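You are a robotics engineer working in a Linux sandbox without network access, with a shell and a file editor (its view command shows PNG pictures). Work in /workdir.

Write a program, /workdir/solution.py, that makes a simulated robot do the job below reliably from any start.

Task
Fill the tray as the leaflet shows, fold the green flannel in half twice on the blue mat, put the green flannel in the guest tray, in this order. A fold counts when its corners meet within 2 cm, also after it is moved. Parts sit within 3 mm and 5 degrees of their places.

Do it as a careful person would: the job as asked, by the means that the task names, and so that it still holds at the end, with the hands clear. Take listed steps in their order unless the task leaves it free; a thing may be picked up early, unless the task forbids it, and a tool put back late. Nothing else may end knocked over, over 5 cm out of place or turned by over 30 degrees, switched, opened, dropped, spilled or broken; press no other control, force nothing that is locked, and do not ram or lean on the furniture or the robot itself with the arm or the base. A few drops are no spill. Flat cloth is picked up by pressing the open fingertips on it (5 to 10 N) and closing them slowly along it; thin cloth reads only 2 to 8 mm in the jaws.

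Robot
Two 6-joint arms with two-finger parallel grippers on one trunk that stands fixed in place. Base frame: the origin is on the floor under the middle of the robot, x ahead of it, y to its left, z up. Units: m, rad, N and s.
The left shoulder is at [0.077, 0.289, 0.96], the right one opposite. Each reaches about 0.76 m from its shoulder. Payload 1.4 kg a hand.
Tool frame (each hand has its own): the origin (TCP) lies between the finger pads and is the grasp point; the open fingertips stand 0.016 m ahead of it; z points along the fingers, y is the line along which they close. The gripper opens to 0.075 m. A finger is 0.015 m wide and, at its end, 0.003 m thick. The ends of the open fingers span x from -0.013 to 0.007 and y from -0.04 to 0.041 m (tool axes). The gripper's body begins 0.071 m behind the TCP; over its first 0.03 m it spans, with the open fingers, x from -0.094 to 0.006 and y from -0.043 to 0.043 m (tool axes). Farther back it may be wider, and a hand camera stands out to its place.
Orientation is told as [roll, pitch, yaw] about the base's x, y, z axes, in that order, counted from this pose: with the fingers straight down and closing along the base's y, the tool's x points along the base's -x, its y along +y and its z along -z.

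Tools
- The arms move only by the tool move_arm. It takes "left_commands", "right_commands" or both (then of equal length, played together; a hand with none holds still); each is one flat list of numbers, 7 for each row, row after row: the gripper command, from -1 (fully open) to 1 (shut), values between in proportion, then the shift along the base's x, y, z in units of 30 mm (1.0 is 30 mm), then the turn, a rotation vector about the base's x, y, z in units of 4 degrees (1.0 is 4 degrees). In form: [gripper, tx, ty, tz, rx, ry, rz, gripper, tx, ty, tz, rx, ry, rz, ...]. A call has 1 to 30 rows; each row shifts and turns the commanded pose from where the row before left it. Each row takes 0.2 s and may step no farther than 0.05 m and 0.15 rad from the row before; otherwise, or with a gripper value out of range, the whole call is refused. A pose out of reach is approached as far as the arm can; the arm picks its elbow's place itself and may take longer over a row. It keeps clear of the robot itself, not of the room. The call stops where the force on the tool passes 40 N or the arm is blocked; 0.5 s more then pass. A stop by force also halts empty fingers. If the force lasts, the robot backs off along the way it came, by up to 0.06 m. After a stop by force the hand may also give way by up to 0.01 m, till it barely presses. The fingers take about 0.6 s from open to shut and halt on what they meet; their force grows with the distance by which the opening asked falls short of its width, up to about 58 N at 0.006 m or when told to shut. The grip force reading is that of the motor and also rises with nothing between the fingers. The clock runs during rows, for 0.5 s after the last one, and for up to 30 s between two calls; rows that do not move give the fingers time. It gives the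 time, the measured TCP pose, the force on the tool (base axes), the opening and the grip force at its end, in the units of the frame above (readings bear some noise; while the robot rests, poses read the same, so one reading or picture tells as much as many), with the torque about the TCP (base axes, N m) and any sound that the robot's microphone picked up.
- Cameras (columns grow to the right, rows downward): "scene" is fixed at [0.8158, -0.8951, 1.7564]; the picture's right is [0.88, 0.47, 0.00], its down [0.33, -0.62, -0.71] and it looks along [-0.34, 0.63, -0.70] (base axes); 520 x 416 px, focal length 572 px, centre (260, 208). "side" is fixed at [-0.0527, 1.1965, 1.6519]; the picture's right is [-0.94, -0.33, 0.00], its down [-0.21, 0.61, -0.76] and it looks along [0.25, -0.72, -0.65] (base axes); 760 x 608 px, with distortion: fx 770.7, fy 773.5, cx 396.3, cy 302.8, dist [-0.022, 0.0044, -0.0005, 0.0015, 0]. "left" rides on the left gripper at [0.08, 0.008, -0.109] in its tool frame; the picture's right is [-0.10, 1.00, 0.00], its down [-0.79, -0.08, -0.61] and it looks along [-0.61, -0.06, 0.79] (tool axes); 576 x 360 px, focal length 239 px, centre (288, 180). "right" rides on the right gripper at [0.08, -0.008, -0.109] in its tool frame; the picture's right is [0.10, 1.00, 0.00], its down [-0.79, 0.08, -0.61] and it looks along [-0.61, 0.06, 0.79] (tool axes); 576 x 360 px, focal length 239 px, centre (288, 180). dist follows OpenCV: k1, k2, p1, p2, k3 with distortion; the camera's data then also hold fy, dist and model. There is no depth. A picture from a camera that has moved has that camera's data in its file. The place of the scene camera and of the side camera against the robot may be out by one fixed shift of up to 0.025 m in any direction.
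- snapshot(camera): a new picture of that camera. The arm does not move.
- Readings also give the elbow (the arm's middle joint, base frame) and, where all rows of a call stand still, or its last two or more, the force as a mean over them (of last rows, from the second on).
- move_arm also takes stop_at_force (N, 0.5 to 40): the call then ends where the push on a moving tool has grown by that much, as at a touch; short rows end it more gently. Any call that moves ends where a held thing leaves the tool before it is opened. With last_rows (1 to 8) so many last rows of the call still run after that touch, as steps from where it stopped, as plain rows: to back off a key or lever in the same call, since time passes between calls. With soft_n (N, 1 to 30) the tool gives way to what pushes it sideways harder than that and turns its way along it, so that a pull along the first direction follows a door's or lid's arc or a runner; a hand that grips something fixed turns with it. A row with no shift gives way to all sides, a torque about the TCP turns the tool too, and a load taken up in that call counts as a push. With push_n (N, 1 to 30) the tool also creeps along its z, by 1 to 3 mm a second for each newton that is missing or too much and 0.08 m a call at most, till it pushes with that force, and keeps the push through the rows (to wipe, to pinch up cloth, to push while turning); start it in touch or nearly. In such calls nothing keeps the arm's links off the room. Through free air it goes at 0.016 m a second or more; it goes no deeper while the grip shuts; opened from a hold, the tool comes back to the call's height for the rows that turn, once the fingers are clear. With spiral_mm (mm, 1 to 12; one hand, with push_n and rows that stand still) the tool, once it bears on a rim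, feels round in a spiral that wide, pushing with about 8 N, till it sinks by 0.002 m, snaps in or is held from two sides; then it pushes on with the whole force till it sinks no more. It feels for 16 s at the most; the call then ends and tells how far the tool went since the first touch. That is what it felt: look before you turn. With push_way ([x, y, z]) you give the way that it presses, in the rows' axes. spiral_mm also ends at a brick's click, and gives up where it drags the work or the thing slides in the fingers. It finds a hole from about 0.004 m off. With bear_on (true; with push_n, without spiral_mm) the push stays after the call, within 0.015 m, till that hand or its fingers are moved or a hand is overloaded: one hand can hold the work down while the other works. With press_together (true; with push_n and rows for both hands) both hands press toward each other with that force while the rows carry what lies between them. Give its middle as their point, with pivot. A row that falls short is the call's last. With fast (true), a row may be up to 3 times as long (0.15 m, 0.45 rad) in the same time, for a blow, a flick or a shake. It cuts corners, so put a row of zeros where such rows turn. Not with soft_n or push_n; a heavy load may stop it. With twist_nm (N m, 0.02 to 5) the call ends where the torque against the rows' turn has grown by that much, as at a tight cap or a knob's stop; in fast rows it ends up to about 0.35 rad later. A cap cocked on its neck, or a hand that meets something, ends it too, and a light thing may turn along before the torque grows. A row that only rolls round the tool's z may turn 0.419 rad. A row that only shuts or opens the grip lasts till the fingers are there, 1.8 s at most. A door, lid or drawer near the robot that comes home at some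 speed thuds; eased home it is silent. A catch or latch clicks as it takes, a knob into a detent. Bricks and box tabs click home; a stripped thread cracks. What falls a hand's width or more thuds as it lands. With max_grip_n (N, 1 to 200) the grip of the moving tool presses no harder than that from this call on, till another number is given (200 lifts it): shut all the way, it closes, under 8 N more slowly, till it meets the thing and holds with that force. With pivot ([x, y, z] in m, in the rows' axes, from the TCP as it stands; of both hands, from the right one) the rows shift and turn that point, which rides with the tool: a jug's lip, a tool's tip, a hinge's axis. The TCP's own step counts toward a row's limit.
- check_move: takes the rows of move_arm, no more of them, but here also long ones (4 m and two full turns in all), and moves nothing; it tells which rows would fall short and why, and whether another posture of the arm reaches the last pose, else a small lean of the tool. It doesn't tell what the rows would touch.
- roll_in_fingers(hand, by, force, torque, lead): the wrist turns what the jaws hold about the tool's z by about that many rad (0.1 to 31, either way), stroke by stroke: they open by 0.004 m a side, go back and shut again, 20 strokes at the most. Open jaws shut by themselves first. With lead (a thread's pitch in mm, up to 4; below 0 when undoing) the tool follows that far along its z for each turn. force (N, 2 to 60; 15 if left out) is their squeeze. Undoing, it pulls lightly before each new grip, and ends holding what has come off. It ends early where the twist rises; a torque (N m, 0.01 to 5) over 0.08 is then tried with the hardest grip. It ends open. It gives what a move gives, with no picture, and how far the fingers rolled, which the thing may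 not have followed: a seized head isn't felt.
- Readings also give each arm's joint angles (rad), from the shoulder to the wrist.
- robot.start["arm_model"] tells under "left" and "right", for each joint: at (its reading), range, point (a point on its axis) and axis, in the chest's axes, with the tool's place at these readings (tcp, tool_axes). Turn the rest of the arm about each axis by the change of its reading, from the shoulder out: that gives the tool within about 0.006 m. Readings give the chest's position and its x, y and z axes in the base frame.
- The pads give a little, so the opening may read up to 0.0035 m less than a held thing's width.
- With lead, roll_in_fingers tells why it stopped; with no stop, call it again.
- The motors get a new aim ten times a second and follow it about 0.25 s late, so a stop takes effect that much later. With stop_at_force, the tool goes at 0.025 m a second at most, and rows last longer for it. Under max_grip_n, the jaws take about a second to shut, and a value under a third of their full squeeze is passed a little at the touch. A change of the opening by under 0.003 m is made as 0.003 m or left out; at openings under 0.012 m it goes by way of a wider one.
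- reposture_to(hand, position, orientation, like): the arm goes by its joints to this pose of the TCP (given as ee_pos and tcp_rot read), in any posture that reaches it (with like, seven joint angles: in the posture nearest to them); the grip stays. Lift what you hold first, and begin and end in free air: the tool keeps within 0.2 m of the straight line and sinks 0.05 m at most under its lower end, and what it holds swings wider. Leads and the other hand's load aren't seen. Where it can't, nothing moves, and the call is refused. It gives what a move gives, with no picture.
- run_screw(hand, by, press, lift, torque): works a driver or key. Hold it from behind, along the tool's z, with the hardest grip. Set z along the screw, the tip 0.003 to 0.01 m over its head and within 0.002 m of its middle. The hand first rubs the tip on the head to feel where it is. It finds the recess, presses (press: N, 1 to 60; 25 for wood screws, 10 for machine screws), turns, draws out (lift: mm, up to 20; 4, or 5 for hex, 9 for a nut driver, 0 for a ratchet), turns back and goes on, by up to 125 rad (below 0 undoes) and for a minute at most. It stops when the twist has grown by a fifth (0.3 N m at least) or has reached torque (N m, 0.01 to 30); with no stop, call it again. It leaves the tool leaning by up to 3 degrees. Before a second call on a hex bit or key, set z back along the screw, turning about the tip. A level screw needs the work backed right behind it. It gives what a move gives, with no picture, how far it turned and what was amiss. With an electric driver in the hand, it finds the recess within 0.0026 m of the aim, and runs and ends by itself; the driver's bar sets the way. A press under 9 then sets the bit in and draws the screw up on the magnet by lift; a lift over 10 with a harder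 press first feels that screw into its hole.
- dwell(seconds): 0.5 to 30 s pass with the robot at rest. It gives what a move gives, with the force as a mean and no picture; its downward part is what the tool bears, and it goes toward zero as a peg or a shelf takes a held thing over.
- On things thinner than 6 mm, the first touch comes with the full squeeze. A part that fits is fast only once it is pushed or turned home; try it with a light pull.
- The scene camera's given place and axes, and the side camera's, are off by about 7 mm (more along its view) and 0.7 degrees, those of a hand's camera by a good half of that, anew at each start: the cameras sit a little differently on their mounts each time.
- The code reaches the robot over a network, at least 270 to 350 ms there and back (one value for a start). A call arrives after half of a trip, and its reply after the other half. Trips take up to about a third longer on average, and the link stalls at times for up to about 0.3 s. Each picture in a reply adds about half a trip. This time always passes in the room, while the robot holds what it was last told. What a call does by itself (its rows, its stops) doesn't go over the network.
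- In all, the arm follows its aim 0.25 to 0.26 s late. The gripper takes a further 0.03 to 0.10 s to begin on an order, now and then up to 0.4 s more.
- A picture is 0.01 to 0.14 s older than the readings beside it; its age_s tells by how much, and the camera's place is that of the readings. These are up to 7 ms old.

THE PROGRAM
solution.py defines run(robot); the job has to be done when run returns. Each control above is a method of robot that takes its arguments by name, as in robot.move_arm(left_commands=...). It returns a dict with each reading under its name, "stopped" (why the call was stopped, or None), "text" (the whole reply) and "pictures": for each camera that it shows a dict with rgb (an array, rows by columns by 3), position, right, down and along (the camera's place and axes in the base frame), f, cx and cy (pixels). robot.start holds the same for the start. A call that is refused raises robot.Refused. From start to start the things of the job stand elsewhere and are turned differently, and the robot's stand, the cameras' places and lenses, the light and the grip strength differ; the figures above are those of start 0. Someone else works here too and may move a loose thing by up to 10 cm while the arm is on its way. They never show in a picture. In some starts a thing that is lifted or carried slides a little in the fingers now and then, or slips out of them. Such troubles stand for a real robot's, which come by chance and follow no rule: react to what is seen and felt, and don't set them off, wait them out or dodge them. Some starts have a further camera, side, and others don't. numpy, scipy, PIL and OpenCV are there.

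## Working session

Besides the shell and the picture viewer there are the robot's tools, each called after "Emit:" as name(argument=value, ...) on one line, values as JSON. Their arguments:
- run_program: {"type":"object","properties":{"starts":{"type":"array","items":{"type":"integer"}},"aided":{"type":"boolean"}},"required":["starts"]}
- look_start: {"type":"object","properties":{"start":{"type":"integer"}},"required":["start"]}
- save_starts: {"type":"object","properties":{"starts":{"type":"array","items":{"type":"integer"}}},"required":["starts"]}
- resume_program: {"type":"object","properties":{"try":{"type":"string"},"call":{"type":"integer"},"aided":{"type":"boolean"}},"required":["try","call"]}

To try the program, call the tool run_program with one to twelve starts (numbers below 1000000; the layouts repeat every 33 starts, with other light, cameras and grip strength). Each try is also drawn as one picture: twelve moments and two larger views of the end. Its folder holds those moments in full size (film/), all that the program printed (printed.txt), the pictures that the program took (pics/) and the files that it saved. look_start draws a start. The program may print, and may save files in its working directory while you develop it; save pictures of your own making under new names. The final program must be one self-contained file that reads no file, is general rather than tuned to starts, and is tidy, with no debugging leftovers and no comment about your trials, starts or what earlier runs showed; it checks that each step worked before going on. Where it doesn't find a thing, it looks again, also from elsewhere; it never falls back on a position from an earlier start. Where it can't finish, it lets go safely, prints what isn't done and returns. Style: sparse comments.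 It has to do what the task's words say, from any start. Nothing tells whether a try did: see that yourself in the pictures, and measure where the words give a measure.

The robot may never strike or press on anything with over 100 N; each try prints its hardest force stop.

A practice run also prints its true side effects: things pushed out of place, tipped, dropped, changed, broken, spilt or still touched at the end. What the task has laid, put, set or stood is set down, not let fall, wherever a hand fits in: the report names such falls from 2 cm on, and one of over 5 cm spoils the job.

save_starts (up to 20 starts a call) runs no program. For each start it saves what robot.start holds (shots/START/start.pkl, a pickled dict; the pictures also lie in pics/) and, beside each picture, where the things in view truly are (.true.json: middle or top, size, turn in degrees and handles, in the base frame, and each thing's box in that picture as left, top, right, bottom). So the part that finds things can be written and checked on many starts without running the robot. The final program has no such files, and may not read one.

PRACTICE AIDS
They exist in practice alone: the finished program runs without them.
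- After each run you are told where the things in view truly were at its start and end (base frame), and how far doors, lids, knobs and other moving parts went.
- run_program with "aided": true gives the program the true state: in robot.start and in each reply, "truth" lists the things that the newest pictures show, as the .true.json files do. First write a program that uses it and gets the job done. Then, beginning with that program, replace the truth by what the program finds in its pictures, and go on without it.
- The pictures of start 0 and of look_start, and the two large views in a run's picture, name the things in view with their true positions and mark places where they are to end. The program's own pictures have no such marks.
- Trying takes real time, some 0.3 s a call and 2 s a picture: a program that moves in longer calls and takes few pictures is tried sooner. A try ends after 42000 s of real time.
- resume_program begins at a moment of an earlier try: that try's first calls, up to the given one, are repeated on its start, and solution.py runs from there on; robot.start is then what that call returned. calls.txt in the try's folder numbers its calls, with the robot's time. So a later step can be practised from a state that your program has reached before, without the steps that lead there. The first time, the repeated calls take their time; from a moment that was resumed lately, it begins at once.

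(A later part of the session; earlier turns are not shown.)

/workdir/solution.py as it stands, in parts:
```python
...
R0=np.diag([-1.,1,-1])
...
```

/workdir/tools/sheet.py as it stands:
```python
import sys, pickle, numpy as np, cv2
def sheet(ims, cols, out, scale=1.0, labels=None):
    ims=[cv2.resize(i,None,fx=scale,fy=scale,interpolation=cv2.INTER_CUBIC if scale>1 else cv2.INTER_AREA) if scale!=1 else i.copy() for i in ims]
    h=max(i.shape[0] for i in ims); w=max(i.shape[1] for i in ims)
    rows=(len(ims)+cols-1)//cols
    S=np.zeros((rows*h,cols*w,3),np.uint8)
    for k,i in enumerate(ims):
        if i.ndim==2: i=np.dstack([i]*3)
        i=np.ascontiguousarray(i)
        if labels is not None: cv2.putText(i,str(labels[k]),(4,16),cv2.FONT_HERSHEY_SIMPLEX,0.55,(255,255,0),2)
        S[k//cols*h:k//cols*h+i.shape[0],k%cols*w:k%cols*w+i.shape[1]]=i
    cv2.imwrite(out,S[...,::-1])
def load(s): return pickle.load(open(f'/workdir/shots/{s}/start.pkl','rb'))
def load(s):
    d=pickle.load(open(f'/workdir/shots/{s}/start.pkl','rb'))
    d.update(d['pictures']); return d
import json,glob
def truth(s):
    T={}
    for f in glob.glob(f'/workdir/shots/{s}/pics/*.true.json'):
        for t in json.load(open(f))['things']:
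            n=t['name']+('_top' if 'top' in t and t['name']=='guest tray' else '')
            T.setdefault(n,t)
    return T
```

View /workdir/runs/003_start0/film.png

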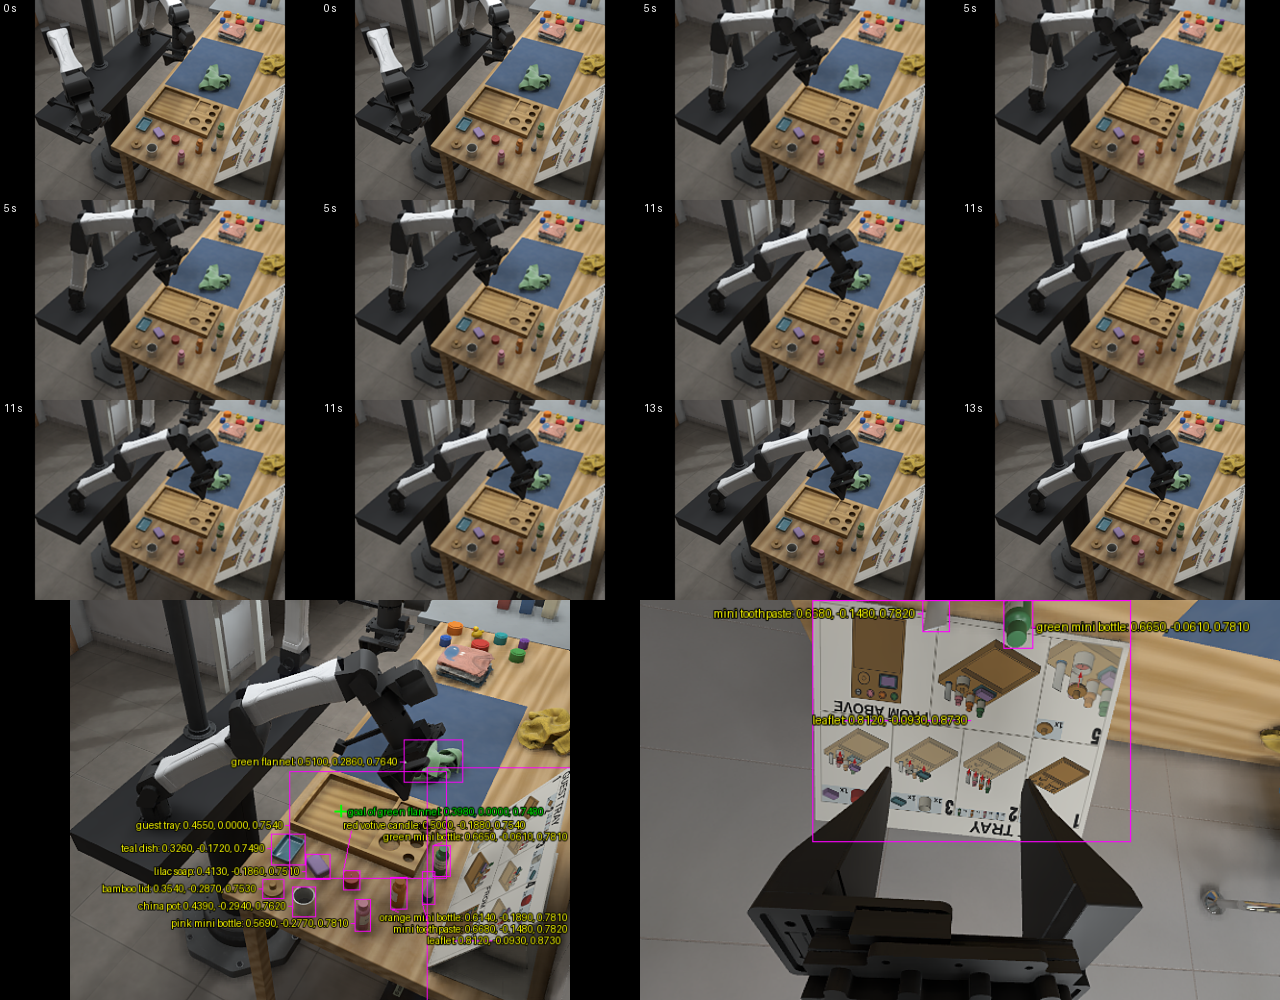

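```bash
cd /workdir; mkdir -p src
cat > src/kin.py <<'E'
import numpy as np
from scipy.spatial.transform import Rotation as Rot

DOWN = np.diag([-1.0, 1.0, -1.0])
SIDE = {'left': 1.0, 'right': -1.0}
Q_LOW = np.array([-2.583, -1.536, 0.035, -1.536, 0.035, -2.059])
Q_HIGH = np.array([3.019, 2.059, 3.054, 1.536, 3.107, 2.059])
UPPER, FORE, FORE_BEND, WRIST = 0.264, np.hypot(0.245, 0.06), np.arctan2(0.06, 0.245), 0.074
TCP_FROM_WRIST = np.array([0.044, 0.0, 0.1663])


def rx(a):
    c, s = np.cos(a), np.sin(a)
    return np.array([[1, 0, 0], [0, c, -s], [0, s, c]])


def ry(a):
    c, s = np.cos(a), np.sin(a)
    return np.array([[c, 0, s], [0, 1, 0], [-s, 0, c]])


def rz(a):
    c, s = np.cos(a), np.sin(a)
    return np.array([[c, -s, 0], [s, c, 0], [0, 0, 1]])


def turn(vec):
    return Rot.from_rotvec(vec).as_matrix()


def turn_vec(R):
    return Rot.from_matrix(R).as_rotvec()


def wrap(a, period=2 * np.pi):
    return (a + period / 2) % period - period / 2


def tool_rot(heading, lean, spin=0.0):
    return rz(heading) @ ry(-lean) @ rz(spin) @ DOWN


def arm_base(hand):
    return np.array([0.06, 0.3 * SIDE[hand], 0.96])


def chain(hand, q):
    s = -SIDE[hand]
    R1 = rz(s * q[0])
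    shoulder = arm_base(hand) + R1 @ [0.02, 0, 0]
    elbow = shoulder + R1 @ ry(q[1]) @ [0, 0, UPPER]
    wrist = elbow + R1 @ ry(q[1] + q[2] - FORE_BEND) @ [0, 0, FORE]
    R4 = R1 @ ry(q[1] + q[2] + q[3] - np.pi)
    centre = wrist + R4 @ [0, 0, -WRIST]
    R5 = R4 @ rx(-s * (q[4] - np.pi / 2))
    R = R5 @ rz(-s * q[5]) @ DOWN
    points = np.array([arm_base(hand), shoulder, elbow, wrist, centre, centre])
    axes = np.array([[0, 0, s], R1[:, 1], R1[:, 1], R1[:, 1], -s * R4[:, 0], -s * R5[:, 2]])
    return centre + R @ TCP_FROM_WRIST, R, points, axes


def fk(hand, q):
    return chain(hand, q)[:2]


def ik(hand, p, R):
    s = -SIDE[hand]
    c = p - R @ TCP_FROM_WRIST - arm_base(hand)
    yaw = np.arctan2(c[1], c[0])
    M = rz(-yaw) @ R @ DOWN
    side = -np.arcsin(np.clip(M[1, 2], -1, 1))
    pitch = np.arctan2(M[0, 2], M[2, 2])
    spin = np.arctan2(M[1, 0], M[1, 1])
    r = np.hypot(c[0], c[1]) - 0.02 + WRIST * np.sin(pitch)
    z = c[2] + WRIST * np.cos(pitch)
    bend = (r * r + z * z - UPPER ** 2 - FORE ** 2) / (2 * UPPER * FORE)
    if abs(bend) > 1:
        return None
    bend = np.arccos(bend)
    q1 = np.arctan2(r, z) - np.arctan2(FORE * np.sin(bend), UPPER + FORE * np.cos(bend))
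    q2 = bend + FORE_BEND
    return np.array([s * yaw, q1, q2, wrap(pitch + np.pi - q1 - q2), np.pi / 2 - s * side, -s * spin])


def slack(q):
    if q is None:
        return -1.0
    return min((q - Q_LOW).min(), (Q_HIGH - q).min(), (q[2] - FORE_BEND - 0.2) / 2)
E
cat > tools/t1.py <<'E'
import sys; sys.path[:0]=['tools','src']
from sheet import *
from kin import *
np.set_printoptions(precision=4,suppress=True,linewidth=150)
for s in (0,5):
  d=load(s)
  for h in ('left','right'):
    q=np.delete(d[h+'_joint angles'],2); p,R=fk(h,q)
    Rr=Rot.from_euler('xyz',d[h+'_tcp_rot']).as_matrix()@DOWN
    print(p-d[h+'_ee_pos'],turn_vec(R@Rr.T),ik(h,np.array(d[h+'_ee_pos']),Rr)-q)
q=np.array([0.422, 0.26, 1.189, 1.138, 1.799, 0.354]); p,R=fk('right',q); print(p,Rot.from_matrix(R@DOWN).as_euler('xyz'),ik('right',p,R))
import collections
D=collections.defaultdict(list)
for s in range(33):
    T=truth(s); tx,ty,_=T['guest tray']['centre']
    its={n:np.array(t['centre'][:2]) for n,t in T.items() if 'size' in t and 'centre' in t and n not in('guest tray','leaflet')}
    for n,c in its.items():
        D[n].append([np.hypot(c[0]-.06,c[1]+.3),min(np.linalg.norm(c-o) for m,o in its.items() if m!=n),c[0]-tx,c[1]-ty, T[n]['yaw']])
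for n,a in D.items(): a=np.array(a); print(n,a.min(0),a.max(0))
print([int(a[4]) for a in D['teal dish']]);print([int(a[4]) for a in D['lilac soap']])
E
python3 tools/t1.py
```

```text
[-0.0003 -0.0001  0.0001] [ 0.0007  0.0006 -0.002 ] [-0.001  -0.0003  0.0006 -0.0012 -0.0002  0.001 ]
[-0.0003  0.0002 -0.0002] [-0.0002  0.0003  0.0009] [-0.0003  0.0013 -0.0021  0.0007 -0.0004  0.0005]
[-0.0001 -0.0002 -0.0001] [-0.0002 -0.0011 -0.    ] [-0.001   0.0009 -0.0012  0.0014 -0.0003 -0.001 ]
[-0.0002 -0.0001 -0.0003] [ 0.      0.0014 -0.0001] [ 0.0004 -0.0007 -0.0009  0.0004 -0.0007  0.0004]
[ 0.4477 -0.1509  1.0792] [ 0.0026 -0.5951  0.002 ] [0.422 0.26  1.189 1.138 1.799 0.354]
green mini bottle [   0.1737    0.0551   -0.188    -0.335  -179.    ] [  0.6505   0.1097   0.212   -0.061  179.    ]
orange mini bottle [   0.3445    0.0572    0.004    -0.328  -180.    ] [  0.667    0.1227   0.236   -0.065  180.    ]
pink mini bottle [   0.2355    0.0532   -0.161    -0.33   -176.    ] [  0.6359   0.1231   0.281   -0.104  153.    ]
mini toothpaste [   0.3018    0.0532   -0.059    -0.325  -177.    ] [  0.7186   0.1714   0.221   -0.03   177.    ]
teal dish [   0.2027    0.074    -0.171    -0.283  -177.    ] [  0.5408   0.1276   0.192   -0.156  178.    ]
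lilac soap [   0.174     0.0572   -0.154    -0.298  -169.    ] [  0.5905   0.1109   0.183   -0.152  170.    ]
china pot [   0.253    0.063   -0.156   -0.333 -179.   ] [  0.5568   0.1267   0.16    -0.157  179.    ]
red votive candle [   0.3545    0.0551   -0.024    -0.339  -156.    ] [  0.6503   0.1478   0.214   -0.081  174.    ]
bamboo lid [   0.1697    0.0598   -0.177    -0.329  -172.    ] [  0.4609   0.1322   0.068   -0.183  143.    ]
[-90, 71, -91, 84, 89, 84, -81, -65, -84, 178, -66, 106, -118, -149, -85, 1, 60, -102, -111, -98, -12, -71, 0, 95, -8, -95, -69, -86, -63, -103, -177, -15, -24]
[-32, -112, -96, 70, 29, -88, -70, -160, -78, -15, -158, 91, 129, 170, -73, -156, -118, 40, 97, -93, 69, 162, -92, -169, -58, 3, -10, 11, -134, -99, -101, 145, -102]
```

```bash
cd /workdir; cat > src/x_base.py <<'E'
import pickle, time
np.set_printoptions(precision=4, suppress=True, linewidth=160)
class X:
    def __init__(s, robot):
        s.robot = robot; s.r = robot.start; s.log = []
        s.cmd = {h: s.pose(h) for h in SIDE}; s.g = {h: -1.0 if s.r[h+'_opening']>0.05 else 1.0 for h in SIDE}
    def pose(s, h):
        return np.array(s.r[h + '_ee_pos']), Rot.from_euler('xyz', s.r[h + '_tcp_rot']).as_matrix() @ DOWN
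    def q(s, h): return np.delete(s.r[h + '_joint angles'], 2)
    def rows(s, h, poses, g):
        out = []; p0, R0 = s.cmd[h]
        for p, R in poses:
            out += [g, *((p - p0) / 0.03), *(turn_vec(R @ R0.T) / np.radians(4))]; p0, R0 = p, R
        s.cmd[h] = (p0, R0); s.g[h]=g
        return [float(v) for v in out]
    def go(s, h, p, R, g=None, hold=1, joint=True, step=0.04, **kw):
        g = s.g[h] if g is None else g
        p = np.array(p, float); p0, R0 = s.cmd[h]
        qa, qb = ik(h, p0, R0), ik(h, p, R)
        if slack(qb) < 0.02: print('UNREACH', p, qb); return False
        for n in range(1, 200):
            if joint: poses = [fk(h, qa + (qb - qa) * (k + 1) / n) for k in range(n)]
            else:
                w = turn_vec(R @ R0.T); poses = [(p0 + (p - p0) * (k + 1) / n, turn(w * (k + 1) / n) @ R0) for k in range(n)]
            al = [(p0, R0)] + poses
            if all(np.linalg.norm(a[0] - b[0]) < step and np.linalg.norm(turn_vec(a[1] @ b[1].T)) < 0.13 for a, b in zip(al, al[1:])): break
        poses += [poses[-1]] * hold
        for i in range(0, len(poses), 30):
            s.r = s.robot.move_arm(**{h + '_commands': s.rows(h, poses[i:i + 30], g)}, **kw)
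        pm, Rm = s.pose(h)
        print(h, 't', s.r['t'], 'err', (pm - p) * 1000, np.degrees(turn_vec(Rm @ R.T)), 'F', s.r[h + '_contact_force'], 'op', s.r[h+'_opening'], s.r[h+'_grasp_force'], s.r['stopped'] or '')
        return True
    def snap(s, cam, tag=''):
        r = s.robot.snapshot(camera=cam)
        s.log.append(dict(cam=cam, tag=tag, pic=r['pictures'][cam], truth=r.get('truth'), read={k: v for k, v in s.r.items() if k not in ('pictures', 'truth', 'text')}, cmd=dict(s.cmd)))
        return r
    def save(s): pickle.dump(s.log, open('log.pkl', 'wb'))
def aim(h, target, dist, lean, dh=0.0, spin=0.0, row=0.35):
    b = arm_base(h); hd = np.arctan2(target[1] - b[1], target[0] - b[0]) + dh
    R = tool_rot(hd, lean, spin)
    a = 0.657 - row
    cam = np.array([0.08, 0, -0.109]); d = np.array([-np.sin(a), 0, np.cos(a)])
    return np.array(target) - R @ (cam + dist * d), R
E
cat > src/x1.py <<'E'
def run(robot):
    x = X(robot)
    T = {t['name']: t for t in robot.start['truth'] if 'centre' in t}
    tx, ty, _ = T['guest tray']['centre']
    rng = np.random.default_rng(0)
    x.go('left', [0.25, 0.55, 0.98], tool_rot(0.8, 0.2))
    for h in ('right', 'left'):
        n = 0
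        while n < 22:
            tgt = [tx + rng.uniform(0.0, 0.12), ty + rng.uniform(-0.05, 0.05), 0.768]
            p, R = aim(h, tgt, rng.uniform(0.2, 0.38), rng.uniform(-0.1, 0.8), rng.uniform(-0.3, 0.3), rng.uniform(-1.3, 1.3) * (n % 2))
            if slack(ik(h, p, R)) < 0.1 or p[2] < 0.88 or p[0] > tx + 0.2 or p[0]<0.25: continue
            x.go(h, p, R); x.snap(h); n += 1
        x.go(h, [0.25, 0.55 * SIDE[h], 0.98], tool_rot(0.8 * SIDE[h], 0.2))
    x.snap('scene'); x.snap('side')
    x.save()
E
cat src/kin.py src/x_base.py src/x1.py > solution.py
```

```text
(no output)
```

Emit:
run_program(starts=[0,2,10], aided=true)

```text
start 0: the program ran to its end; ended at 137 s after 93 calls; force stops 0; side effects: none; picture: runs/004_start0/film.png
truly, at the start (base frame, m): green mini bottle middle [0.665, -0.061, 0.781], turned 22.0 degrees; orange mini bottle middle [0.614, -0.189, 0.781], turned -105.0 degrees; pink mini bottle middle [0.569, -0.277, 0.781], turned 121.0 degrees; mini toothpaste middle [0.668, -0.148, 0.782], turned 118.0 degrees; teal dish middle [0.326, -0.172, 0.749], turned -90.0 degrees; lilac soap middle [0.413, -0.186, 0.751], turned -32.0 degrees; china pot middle [0.439, -0.294, 0.762], turned -32.0 degrees; red votive candle middle [0.5, -0.188, 0.754], turned 49.0 degrees; bamboo lid middle [0.354, -0.287, 0.753], turned 105.0 degrees; green flannel middle [0.51, 0.286, 0.764], its own corners [[0.596, 0.283, 0.748], [0.507, 0.253, 0.743], [0.554, 0.227, 0.76], [0.446, 0.427, 0.744]], 22% lying open; blue mat top [0.48, 0.425, 0.74], turned 90.0 degrees; guest tray top [0.398, 0.0, 0.748], turned -90.0 degrees; guest tray middle [0.455, 0.0, 0.754], turned -90.0 degrees
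truly, at the end (base frame, m): green mini bottle middle [0.665, -0.061, 0.781], turned 22.0 degrees; orange mini bottle middle [0.614, -0.189, 0.781], turned -105.0 degrees; pink mini bottle middle [0.569, -0.277, 0.781], turned 121.0 degrees; mini toothpaste middle [0.668, -0.148, 0.782], turned 118.0 degrees; teal dish middle [0.326, -0.172, 0.749], turned -90.0 degrees; lilac soap middle [0.413, -0.186, 0.751], turned -32.0 degrees; china pot middle [0.439, -0.294, 0.762], turned -32.0 degrees; red votive candle middle [0.5, -0.188, 0.754], turned 49.0 degrees; bamboo lid middle [0.354, -0.287, 0.753], turned 105.0 degrees; green flannel middle [0.51, 0.286, 0.764], its own corners [[0.596, 0.283, 0.748], [0.507, 0.253, 0.743], [0.554, 0.227, 0.76], [0.446, 0.427, 0.744]], 22% lying open; blue mat top [0.48, 0.425, 0.74], turned 90.0 degrees; guest tray top [0.398, 0.0, 0.748], turned -90.0 degrees; folded pink t-shirt middle [0.446, 0.811, 0.79], turned -90.0 degrees; folded cream t-shirt middle [0.449, 0.804, 0.77], turned -89.0 degrees; folded blue t-shirt middle [0.453, 0.808, 0.75], turned -91.0 degrees
 t 64.5 err [ 1.5121 -0.3505 -2.8979] [-0.7114  0.1543  0.0244] F [2.5, 0.2, 0.1] op 0.075 0.0 
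right t 68.8 err [ 4.1  1.6 -0.3] [-0.4422 -0.0376 -0.2296] F [-0.9, 1.5, -0.4] op 0.075 0.1 
left t 72.8 err [-1.2462 -0.0346  2.3718] [0.158  0.0131 0.2384] F [-3.9, 1.9, -1.8] op 0.075 0.1 
left t 75.8 err [0.5123 1.3835 3.2534] [-0.2422 -0.4912  0.0421] F [-9.1, 4.9, -2.4] op 0.075 0.0 
left t 78.5 err [-1.2235  0.0894 -1.1153] [-0.1242  0.3207  0.2622] F [1.6, -0.3, -0.1] op 0.075 0.1 
left t 80.5 err [-1.9017  0.3585 -5.0948] [ 0.3547  0.457  -0.0322] F [0.4, 1.0, -1.3] op 0.075 0.0 
left t 82.8 err [-1.0188 -0.6371  1.1335] [-0.1634 -0.3887  0.2241] F [1.8, -0.8, 0.5] op 0.075 0.1 
left t 85.7 err [1.1602 1.4246 2.1983] [-0.2305 -0.2058  0.3429] F [2.4, -0.8, 0.1] op 0.075 0.0 
left t 87.9 err [-0.8952 -0.2588  2.2205] [ 0.4167 -0.0865 -0.1401] F [-0.6, 0.1, -0.2] op 0.075 0.0 
left t 91.2 err [ 0.837   2.651  -1.0807] [0.221  0.0713 0.3128] F [1.0, -0.3, 0.1] op 0.075 0.0 
left t 94.4 err [-0.9758 -0.2454  0.3558] [-0.6047 -0.2694 -0.3437] F [-2.1, 1.8, -3.9] op 0.075 0.0 
left t 97.1 err [-2.398  -0.2313  2.8201] [-0.2752 -0.2211 -0.3977] F [-5.9, 4.1, -1.7] op 0.075 0.0 
left t 99.8 err [-0.2227  0.8861 -3.4792] [0.51   0.3757 0.3405] F [2.3, -0.6, 0.6] op 0.075 0.0 
left t 103.6 err [-0.5643 -2.091   1.6981] [-0.2951 -0.3974 -0.379 ] F [-1.4, 0.5, -0.4] op 0.075 0.0 
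left t 107.5 err [ 0.2206  0.8719 -2.4676] [0.4194 0.4791 0.0072] F [2.1, -1.0, 0.1] op 0.075 0.0 
left t 109.7 err [ 0.4881 -1.0081  2.6495] [-0.5668  0.1898  0.1707] F [-0.2, 0.4, 0.8] op 0.075 0.0 
left t 112.4 err [ 0.3221 -3.1666 -2.0464] [-0.0663  0.3582 -0.499 ] F [4.4, -3.1, 1.1] op 0.075 0.0 
left t 114.7 err [ 0.2406  0.3038 -0.2364] [ 0.3023 -0.3284 -0.1875] F [-6.7, 4.1, -2.6] op 0.075 0.1 
left t 116.8 err [0.3631 0.9837 0.3967] [-0.4036 -0.0069  0.0211] F [-2.2, 1.0, 0.2] op 0.075 0.1 
left t 119.2 err [-0.6338 -2.2584 -1.1806] [0.1708 0.3425 0.4084] F [1.7, -0.8, -0.3] op 0.075 0.1 
left t 121.0 err [ 1.8563 -0.0143  1.1833] [-0.081  -0.4048 -0.0289] F [1.4, 0.4, 1.0] op 0.075 0.1 
left t 123.9 err [ 0.7102 -0.716   3.7357] [-0.5598 -0.0274  0.2864] F [-7.4, 4.8, -1.8] op 0.075 0.0 
left t 127.0 err [-1.606  -1.4667 -4.712 ] [ 0.1653  0.815  -0.4699] F [3.1, -1.0, 0.8] op 0.075 0.1 
left t 130.2 err [ 1.5909  0.4862 -0.1247] [0.2809 0.4557 0.1327] F [1.1, -0.9, 0.8] op 0.075 0.1 
left t 135.5 err [-0.1  0.4 -0.3] [ 0.2798  0.041  -0.0687] F [-1.8, -1.7, -0.7] op 0.075 0.1

start 2: the program ran to its end; ended at 143 s after 93 calls; force stops 0; side effects: none; picture: runs/004_start2/film.png
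truly, at the start (base frame, m): green mini bottle middle [0.484, -0.312, 0.781], turned 25.0 degrees; orange mini bottle middle [0.557, -0.269, 0.781], turned 180.0 degrees; pink mini bottle middle [0.586, -0.36, 0.781], turned -149.0 degrees; mini toothpaste middle [0.378, -0.36, 0.782], turned -60.0 degrees; teal dish middle [0.289, -0.229, 0.749], turned -91.0 degrees; lilac soap middle [0.36, -0.208, 0.751], turned -96.0 degrees; china pot middle [0.312, -0.322, 0.762], turned 76.0 degrees; red votive candle middle [0.61, -0.131, 0.754], turned -76.0 degrees; bamboo lid middle [0.473, -0.238, 0.753], turned 68.0 degrees; green flannel middle [0.465, 0.23, 0.764], its own corners [[0.541, 0.268, 0.754], [0.481, 0.2, 0.744], [0.532, 0.205, 0.761], [0.343, 0.319, 0.743]], 23% lying open; blue mat top [0.43, 0.375, 0.74], turned 90.0 degrees; guest tray top [0.348, -0.05, 0.748], turned -90.0 degrees; guest tray middle [0.405, -0.05, 0.754], turned -90.0 degrees
truly, at the end (base frame, m): green mini bottle middle [0.484, -0.312, 0.781], turned 25.0 degrees; orange mini bottle middle [0.557, -0.269, 0.781], turned 180.0 degrees; pink mini bottle middle [0.586, -0.36, 0.781], turned -149.0 degrees; mini toothpaste middle [0.378, -0.36, 0.782], turned -60.0 degrees; teal dish middle [0.289, -0.229, 0.749], turned -91.0 degrees; lilac soap middle [0.36, -0.208, 0.751], turned -96.0 degrees; china pot middle [0.312, -0.322, 0.762], turned 76.0 degrees; red votive candle middle [0.61, -0.131, 0.754], turned -76.0 degrees; bamboo lid middle [0.473, -0.238, 0.753], turned 68.0 degrees; green flannel middle [0.465, 0.23, 0.764], its own corners [[0.541, 0.268, 0.754], [0.481, 0.2, 0.744], [0.532, 0.205, 0.761], [0.343, 0.319, 0.743]], 23% lying open; blue mat top [0.43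, 0.375, 0.74], turned 90.0 degrees; guest tray top [0.348, -0.05, 0.748], turned -90.0 degrees; folded pink t-shirt middle [0.396, 0.761, 0.79], turned -90.0 degrees; folded cream t-shirt middle [0.399, 0.754, 0.77], turned -89.0 degrees; folded blue t-shirt middle [0.403, 0.758, 0.75], turned -91.0 degrees; blue bath cup middle [0.275, 0.915, 0.756], turned 90.0 degrees
rr [ 2.1985 -1.2768 -2.4579] [-0.429   0.1444 -0.2764] F [1.0, 1.2, 0.3] op 0.075 0.0 
right t 72.8 err [ 0.4  1.8 -0.2] [-0.0375  0.1204  0.3211] F [-0.9, 3.4, -1.6] op 0.075 0.0 
left t 76.8 err [ 0.8879 -0.2662 -2.1072] [ 0.146   0.5126 -0.1235] F [1.1, -0.8, -0.3] op 0.075 0.0 
left t 79.5 err [-0.5318 -0.0192  2.3055] [ 0.1154 -0.6058 -0.2687] F [-2.1, 0.0, -1.6] op 0.075 0.1 
left t 81.8 err [-0.418  -1.9171  2.3651] [-0.6332  0.0623  0.3522] F [-0.4, 0.4, -0.3] op 0.075 0.0 
left t 84.0 err [-2.8808  0.4088  1.7501] [ 0.1541 -0.0445  0.3103] F [-3.3, 1.4, -0.9] op 0.075 0.1 
left t 86.7 err [0.7032 0.5898 0.3056] [-0.1038  0.3079  0.2786] F [1.6, -0.6, 0.2] op 0.075 0.0 
left t 89.0 err [-0.6397 -0.3015  2.3839] [-0.0437 -0.4266  0.0882] F [-1.6, -0.1, -0.7] op 0.075 0.0 
left t 92.1 err [1.6317 0.6791 3.7122] [-0.4331 -0.3013  0.0442] F [-5.2, 4.0, -1.9] op 0.075 0.0 
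left t 95.2 err [ 1.1236 -0.3346  0.1702] [0.1209 0.2184 0.2382] F [2.7, -3.1, 0.3] op 0.075 0.0 
left t 98.0 err [ 1.002  -1.1911 -1.6786] [ 0.3184  0.088  -0.0476] F [2.0, 0.0, -0.1] op 0.075 0.0 
left t 100.3 err [-0.1359  0.1178  3.7227] [ 0.0014 -0.1124  0.2291] F [-1.1, -0.2, 1.0] op 0.075 0.2 
left t 102.6 err [-0.1377  0.9103  0.9926] [ 0.1105 -0.6152 -0.251 ] F [-1.6, 1.9, -1.0] op 0.075 0.0 
left t 105.7 err [0.9107 1.5888 1.6883] [0.1553 0.1246 0.3515] F [0.1, -0.5, 0.8] op 0.075 0.0 
left t 109.0 err [-1.0926 -3.057   2.0311] [-0.3814 -0.3693 -0.3555] F [6.5, -5.1, 3.9] op 0.075 0.0 
left t 112.7 err [-0.9215  0.6826 -1.0807] [0.5147 0.2843 0.3869] F [1.0, -1.3, 0.4] op 0.075 0.0 
left t 116.0 err [ 0.223  -0.2506  1.5558] [-0.4346 -0.1523 -0.1608] F [-7.1, 6.7, -4.1] op 0.075 0.2 
left t 118.6 err [ 0.0416 -2.1658  1.7201] [-0.3929 -0.0499 -0.3424] F [-3.0, 2.7, -2.1] op 0.075 0.1 
left t 121.3 err [-0.5162 -0.2567 -2.6792] [ 0.4351  0.2659 -0.0268] F [4.9, -5.1, 1.7] op 0.075 0.0 
left t 125.2 err [-1.0818 -3.042   2.6981] [-0.4638 -0.0883 -0.6105] F [-2.4, 1.8, -1.0] op 0.075 0.1 
left t 129.1 err [-0.051  -0.2598 -0.9676] [0.3908 0.3463 0.0829] F [1.9, -1.9, 0.1] op 0.075 0.0 
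left t 131.4 err [-0.0307 -0.3237  6.0495] [-0.1245  0.2766  0.2985] F [-1.1, 1.3, 0.8] op 0.075 0.1 
left t 134.1 err [ 0.2764 -3.3602  0.5536] [-0.1407  0.0378 -0.4545] F [0.5, -0.7, 0.4] op 0.075 0.0 
left t 136.4 err [-1.8257  0.8586  2.3636] [-0.0113 -0.5379 -0.073 ] F [-5.3, 5.8, -1.6] op 0.075 0.0 
left t 142.1 err [ 3.   0.2 -2.2] [ 0.1231 -0.1199 -0.1719] F [1.3, 1.3, 0.5] op 0.075 0.1

start 10: the program ran to its end; ended at 148 s after 93 calls; force stops 0; side effects: none; picture: runs/004_start10/film.png
truly, at the start (base frame, m): green mini bottle middle [0.602, -0.314, 0.781], turned -179.0 degrees; orange mini bottle middle [0.532, -0.281, 0.781], turned 100.0 degrees; pink mini bottle middle [0.293, -0.266, 0.781], turned -176.0 degrees; mini toothpaste middle [0.406, -0.165, 0.782], turned 78.0 degrees; teal dish middle [0.247, -0.172, 0.749], turned -66.0 degrees; lilac soap middle [0.341, -0.172, 0.751], turned -158.0 degrees; china pot middle [0.466, -0.261, 0.762], turned -29.0 degrees; red votive candle middle [0.522, -0.183, 0.754], turned 86.0 degrees; bamboo lid middle [0.228, -0.276, 0.753], turned -104.0 degrees; green flannel middle [0.469, 0.302, 0.764], its own corners [[0.552, 0.327, 0.744], [0.474, 0.277, 0.743], [0.534, 0.274, 0.76], [0.374, 0.419, 0.745]], 21% lying open; blue mat top [0.43, 0.425, 0.74], turned 90.0 degrees; guest tray top [0.348, 0.0, 0.748], turned -90.0 degrees; guest tray middle [0.405, 0.0, 0.754], turned -90.0 degrees
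truly, at the end (base frame, m): green mini bottle middle [0.602, -0.314, 0.781], turned -179.0 degrees; orange mini bottle middle [0.532, -0.281, 0.781], turned 100.0 degrees; pink mini bottle middle [0.293, -0.266, 0.781], turned -176.0 degrees; mini toothpaste middle [0.406, -0.165, 0.782], turned 78.0 degrees; teal dish middle [0.247, -0.172, 0.749], turned -66.0 degrees; lilac soap middle [0.341, -0.172, 0.751], turned -158.0 degrees; china pot middle [0.466, -0.261, 0.762], turned -29.0 degrees; red votive candle middle [0.522, -0.183, 0.754], turned 86.0 degrees; bamboo lid middle [0.228, -0.276, 0.753], turned -104.0 degrees; green flannel middle [0.469, 0.302, 0.764], its own corners [[0.552, 0.327, 0.744], [0.474, 0.277, 0.743], [0.534, 0.274, 0.76], [0.374, 0.419, 0.745]], 21% lying open; blue mat top [0.43, 0.425, 0.74], turned 90.0 degrees; guest tray top [0.348, 0.0, 0.748], turned -90.0 degrees; folded pink t-shirt middle [0.395, 0.811, 0.79], turned -90.0 degrees; folded cream t-shirt middle [0.399, 0.804, 0.77], turned -89.0 degrees; folded blue t-shirt middle [0.402, 0.808, 0.75], turned -91.0 degrees
 t 67.9 err [0.2435 0.7649 1.0344] [-0.2378 -0.4262  0.2648] F [-1.6, -1.5, -0.9] op 0.075 0.1 
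right t 73.1 err [-3.4  0.6  1.1] [ 0.1584 -0.0812 -0.1378] F [2.2, -1.4, 1.3] op 0.075 0.0 
left t 78.1 err [-5.095   2.9121  2.2139] [0.1755 0.145  0.2616] F [-4.3, 2.5, 0.0] op 0.075 0.1 
left t 80.9 err [2.6157 0.7149 2.8021] [-0.043   0.432   0.2263] F [2.1, -0.4, 1.4] op 0.075 0.1 
left t 83.7 err [-0.0204  1.0664  1.1718] [ 0.1384 -0.7015 -0.1804] F [-2.5, 0.5, -0.5] op 0.075 0.0 
left t 87.0 err [-0.0498 -0.2109  0.6534] [-0.4993 -0.3977 -0.2233] F [-3.0, 2.5, -0.9] op 0.075 0.1 
left t 89.8 err [ 0.1561 -0.9884 -0.9153] [0.0329 0.3349 0.0494] F [3.0, -1.2, 0.7] op 0.075 0.1 
left t 93.1 err [ 1.1617 -0.5898  0.5494] [ 0.1769 -0.5023 -0.3912] F [-3.1, 2.5, -0.8] op 0.075 0.0 
left t 96.1 err [ 0.8977  0.3924 -0.3786] [-0.0394  0.5627  0.273 ] F [2.7, -4.6, 2.2] op 0.075 0.1 
left t 98.6 err [-0.4187 -1.469   1.6227] [-0.1257 -0.2169  0.4942] F [-0.6, 0.1, 0.5] op 0.075 0.0 
left t 101.0 err [-1.5189 -0.7971  0.5926] [ 0.1759 -0.7604 -0.2398] F [-3.0, 2.1, -2.2] op 0.075 0.1 
left t 104.4 err [1.7428 1.6545 1.4883] [ 0.076  -0.0274  0.2013] F [0.9, -0.3, 0.8] op 0.075 0.1 
left t 107.9 err [-0.3036 -1.809   0.7311] [-0.3569 -0.0664 -0.5562] F [-3.3, 0.8, -1.0] op 0.075 0.0 
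left t 111.8 err [ 1.8998  1.1537 -0.6807] [0.2924 0.2709 0.6306] F [4.4, -3.4, 1.7] op 0.075 0.1 
left t 115.3 err [0.949  1.0222 0.2558] [-0.3003 -0.1459  0.0359] F [3.1, -3.6, 1.8] op 0.075 0.0 
left t 118.2 err [-1.5244 -0.6879  1.5201] [-0.3767  0.034  -0.3561] F [1.0, -0.7, -0.3] op 0.075 0.1 
left t 121.0 err [ 0.5033 -0.4789 -2.1792] [0.4911 0.2269 0.1429] F [1.5, -0.8, 0.1] op 0.075 0.1 
left t 125.1 err [-1.1295  0.2274  0.7981] [-0.1698 -0.1101 -0.4176] F [-2.7, 1.6, -1.4] op 0.075 0.0 
left t 129.3 err [ 0.2728 -0.9555 -2.4676] [0.3638 0.3746 0.0907] F [2.1, -1.7, 1.2] op 0.075 0.0 
left t 131.9 err [-0.3486  0.4468  1.5495] [-0.4866  0.0395  0.1293] F [-2.7, 4.7, 0.2] op 0.075 0.0 
left t 134.9 err [-0.0421 -1.8807 -1.5464] [ 0.0621  0.3753 -0.5205] F [-0.3, -0.6, 0.4] op 0.075 0.0 
left t 137.3 err [ 1.0922  1.7575 -0.1364] [-0.0654 -0.4064 -0.4729] F [-6.2, 3.9, -1.3] op 0.075 0.0 
left t 139.5 err [-0.334  -0.1525  0.7967] [-0.457   0.3612  0.4327] F [-7.4, 5.0, -2.6] op 0.075 0.1 
left t 142.0 err [2.4527 0.3024 0.2194] [0.2158 0.2949 0.2646] F [1.0, -2.3, 0.3] op 0.075 0.1 
left t 146.5 err [ 2.5 -0.5  1.4] [ 0.442  -0.0391 -0.1714] F [-1.2, -0.7, -0.1] op 0.075 0.0
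```

```bash
cd /workdir; ls runs/004_start0
python3 -c "
import sys; sys.path.insert(0,'tools')
from sheet import *
L=pickle.load(open('runs/004_start0/log.pkl','rb'))
ii=[0,1,2,3,4,5,22,23,24]
sheet([L[i]['pic']['rgb'] for i in ii],3,'v/a.png',1,ii)
"
```

```text
calls.txt
film
film.png
log.pkl
pics
printed.txt
solution.py
```

View /workdir/v/a.png

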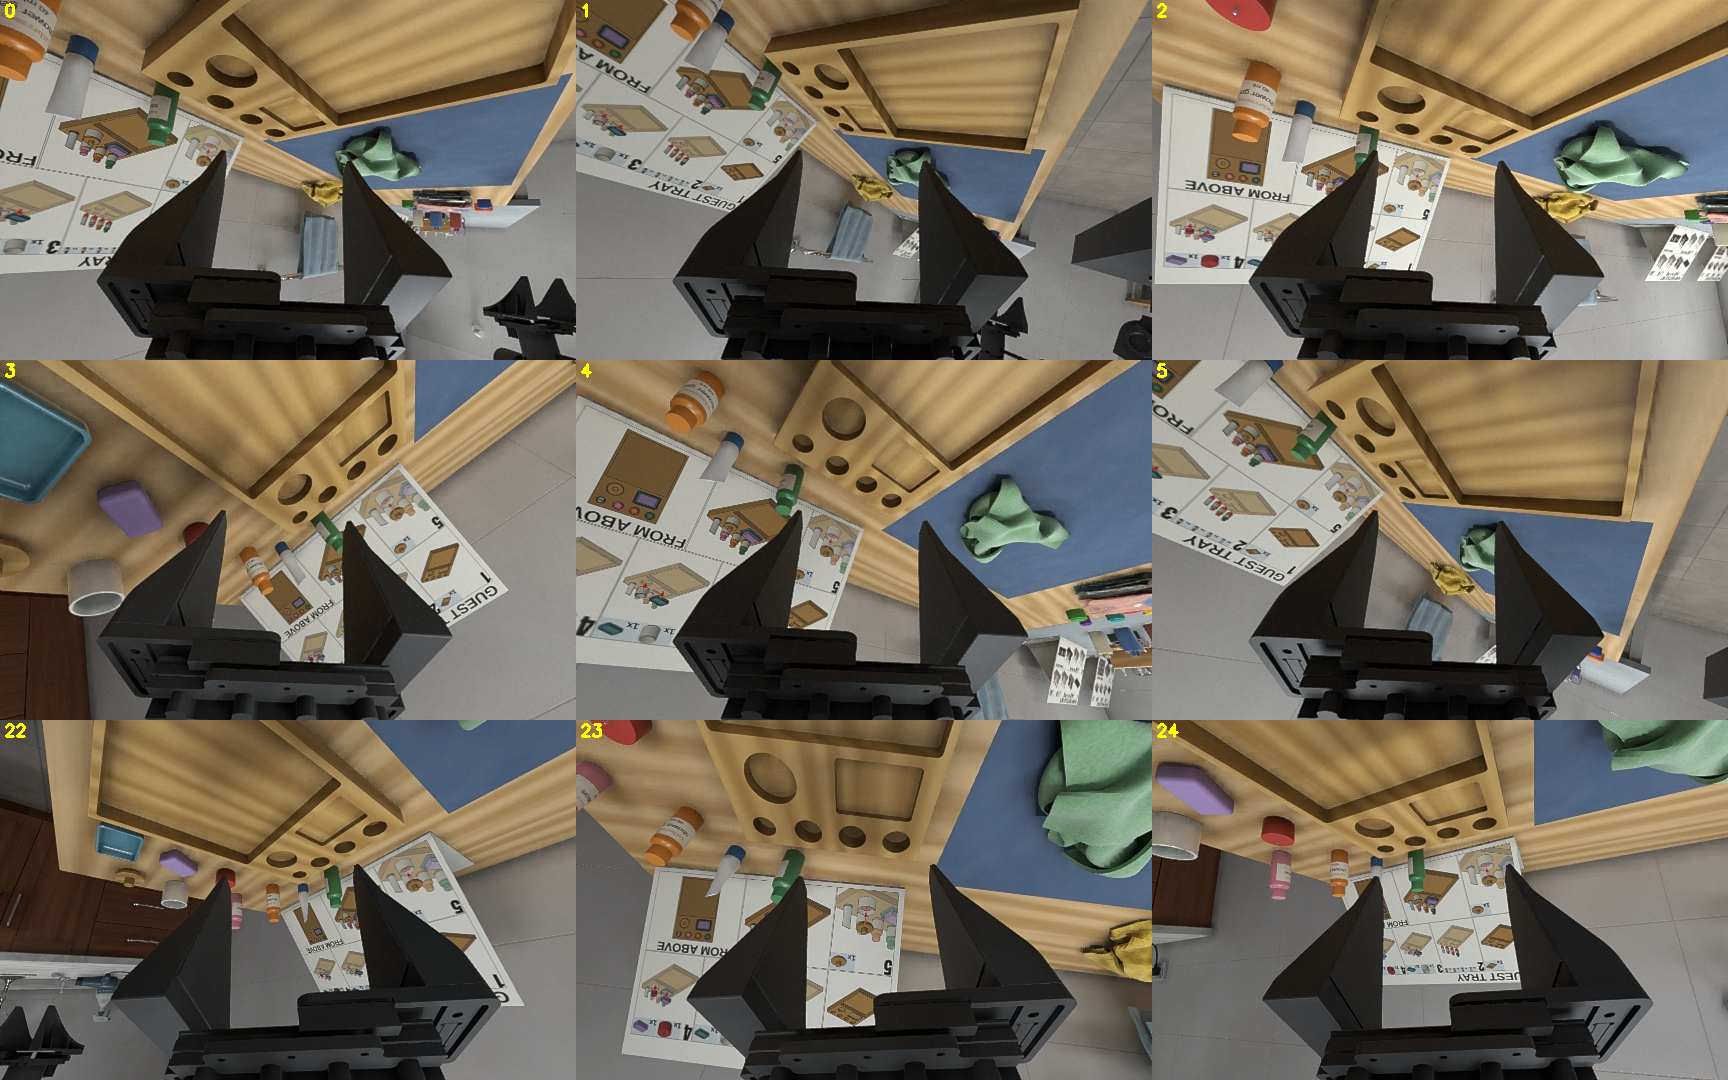

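```bash
cd /workdir; cat > src/cam.py <<'E'
import cv2
from scipy import ndimage

TABLE = 0.74


class View:
    def __init__(self, pic):
        self.rgb = np.ascontiguousarray(pic['rgb'], np.uint8)
        self.h, self.w = self.rgb.shape[:2]
        self.K = np.array([[pic['f'], 0, pic['cx'] - 0.5], [0, pic.get('fy', pic['f']), pic['cy'] - 0.5], [0, 0, 1.0]])
        if np.any(pic.get('dist', 0)):
            self.rgb = cv2.undistort(self.rgb, self.K, np.array(pic['dist'], float))
        self.p = np.array(pic['position'], float)
        self.R = Rot.from_matrix(np.array([pic['right'], pic['down'], pic['along']]).T).as_matrix()
        self.free = np.ones((self.h, self.w), bool)

    def project(self, P, pose=None):
        p, R = pose or (self.p, self.R)
        c = (np.asarray(P) - p) @ R
        return c[..., :2] / np.maximum(c[..., 2:], 1e-3) * self.K.diagonal()[:2] + self.K[:2, 2]

    def rays(self, uv):
        xy = (np.asarray(uv, float) - self.K[:2, 2]) / self.K.diagonal()[:2]
        return np.concatenate([xy, np.ones_like(xy[..., :1])], -1) @ self.R.T

    def on_plane(self, uv, z):
        d = self.rays(uv)
        return self.p + d * ((z - self.p[2]) / np.minimum(d[..., 2:], -1e-6))

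    def sees(self, uv, border=2):
        u, v = np.round(uv[..., 0]).astype(int), np.round(uv[..., 1]).astype(int)
        inside = (u >= border) & (u < self.w - border) & (v >= border) & (v < self.h - border)
        return inside & self.free[np.clip(v, 0, self.h - 1), np.clip(u, 0, self.w - 1)]


def sample(image, uv):
    flat = np.clip(uv, -9e3, 9e3).astype(np.float32).reshape(-1, 2)
    n = len(flat)
    grid = np.resize(flat, (n // 1024 + 1, 1024, 2))
    out = cv2.remap(image, grid, None, cv2.INTER_LINEAR, borderMode=cv2.BORDER_REPLICATE)
    return out.reshape(-1, *image.shape[2:])[:n].reshape(uv.shape[:-1] + image.shape[2:])
E
cat > tools/env.py <<'E'
import sys; sys.path[:0]=['/workdir/tools']
from sheet import *
def use(*names):
    g=sys._getframe(1).f_globals
    for n in names: exec(compile(open(f'/workdir/src/{n}.py').read(),f'/workdir/src/{n}.py','exec'),g)
np.set_printoptions(precision=4,suppress=True,linewidth=170)
def ortho(v,x0,x1,y0,y1,z,res,img=None):
    xs=np.arange(x1,x0,-res); ys=np.arange(y1,y0,-res)
    P=np.stack(np.broadcast_arrays(xs[:,None],ys[None],z),-1)
    uv=v.project(P).astype(np.float32)
    return cv2.remap(v.rgb if img is None else img,uv,None,cv2.INTER_CUBIC)
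E
cat > tools/t2.py <<'E'
from env import *
use('kin','cam')
L=pickle.load(open('runs/004_start0/log.pkl','rb'))
ims=[]
for i in (23,4):
    v=View(L[i]['pic']); ims.append(ortho(v,0.455,0.655,-0.15,0.15,0.768,0.0004))
sheet(ims,2,'v/a.png')
E
PYTHONPATH=tools python3 tools/t2.py
```

```text
Traceback (most recent call last):
  File "/workdir/tools/t2.py", line 1, in <module>
    from env import *
  File "/workdir/tools/env.py", line 2, in <module>
    from sheet import *
  File "/workdir/tools/sheet.py", line 1, in <module>
    import sys, pickle, numpy as np, cv2
ModuleNotFoundError: No module named 'cv2'
```

View /workdir/v/a.png

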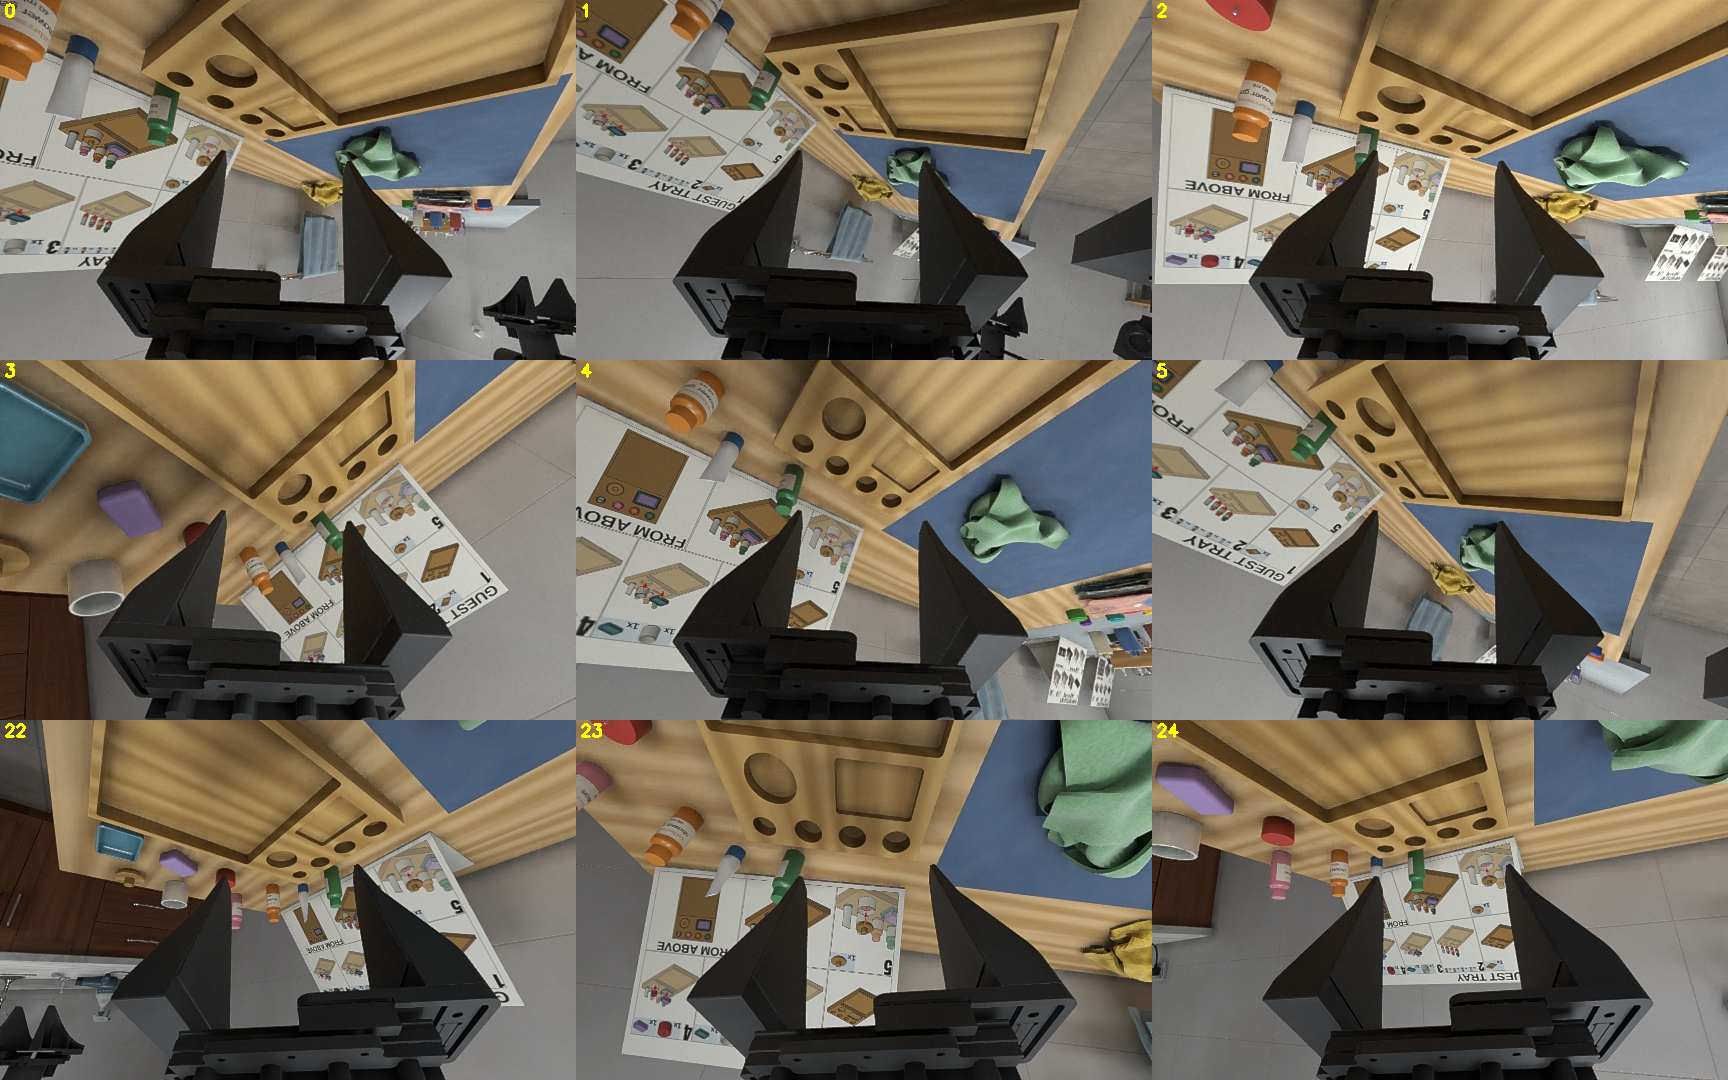

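```bash
cd /workdir; python3 tools/t2.py && echo ok
```

```text
ok
```

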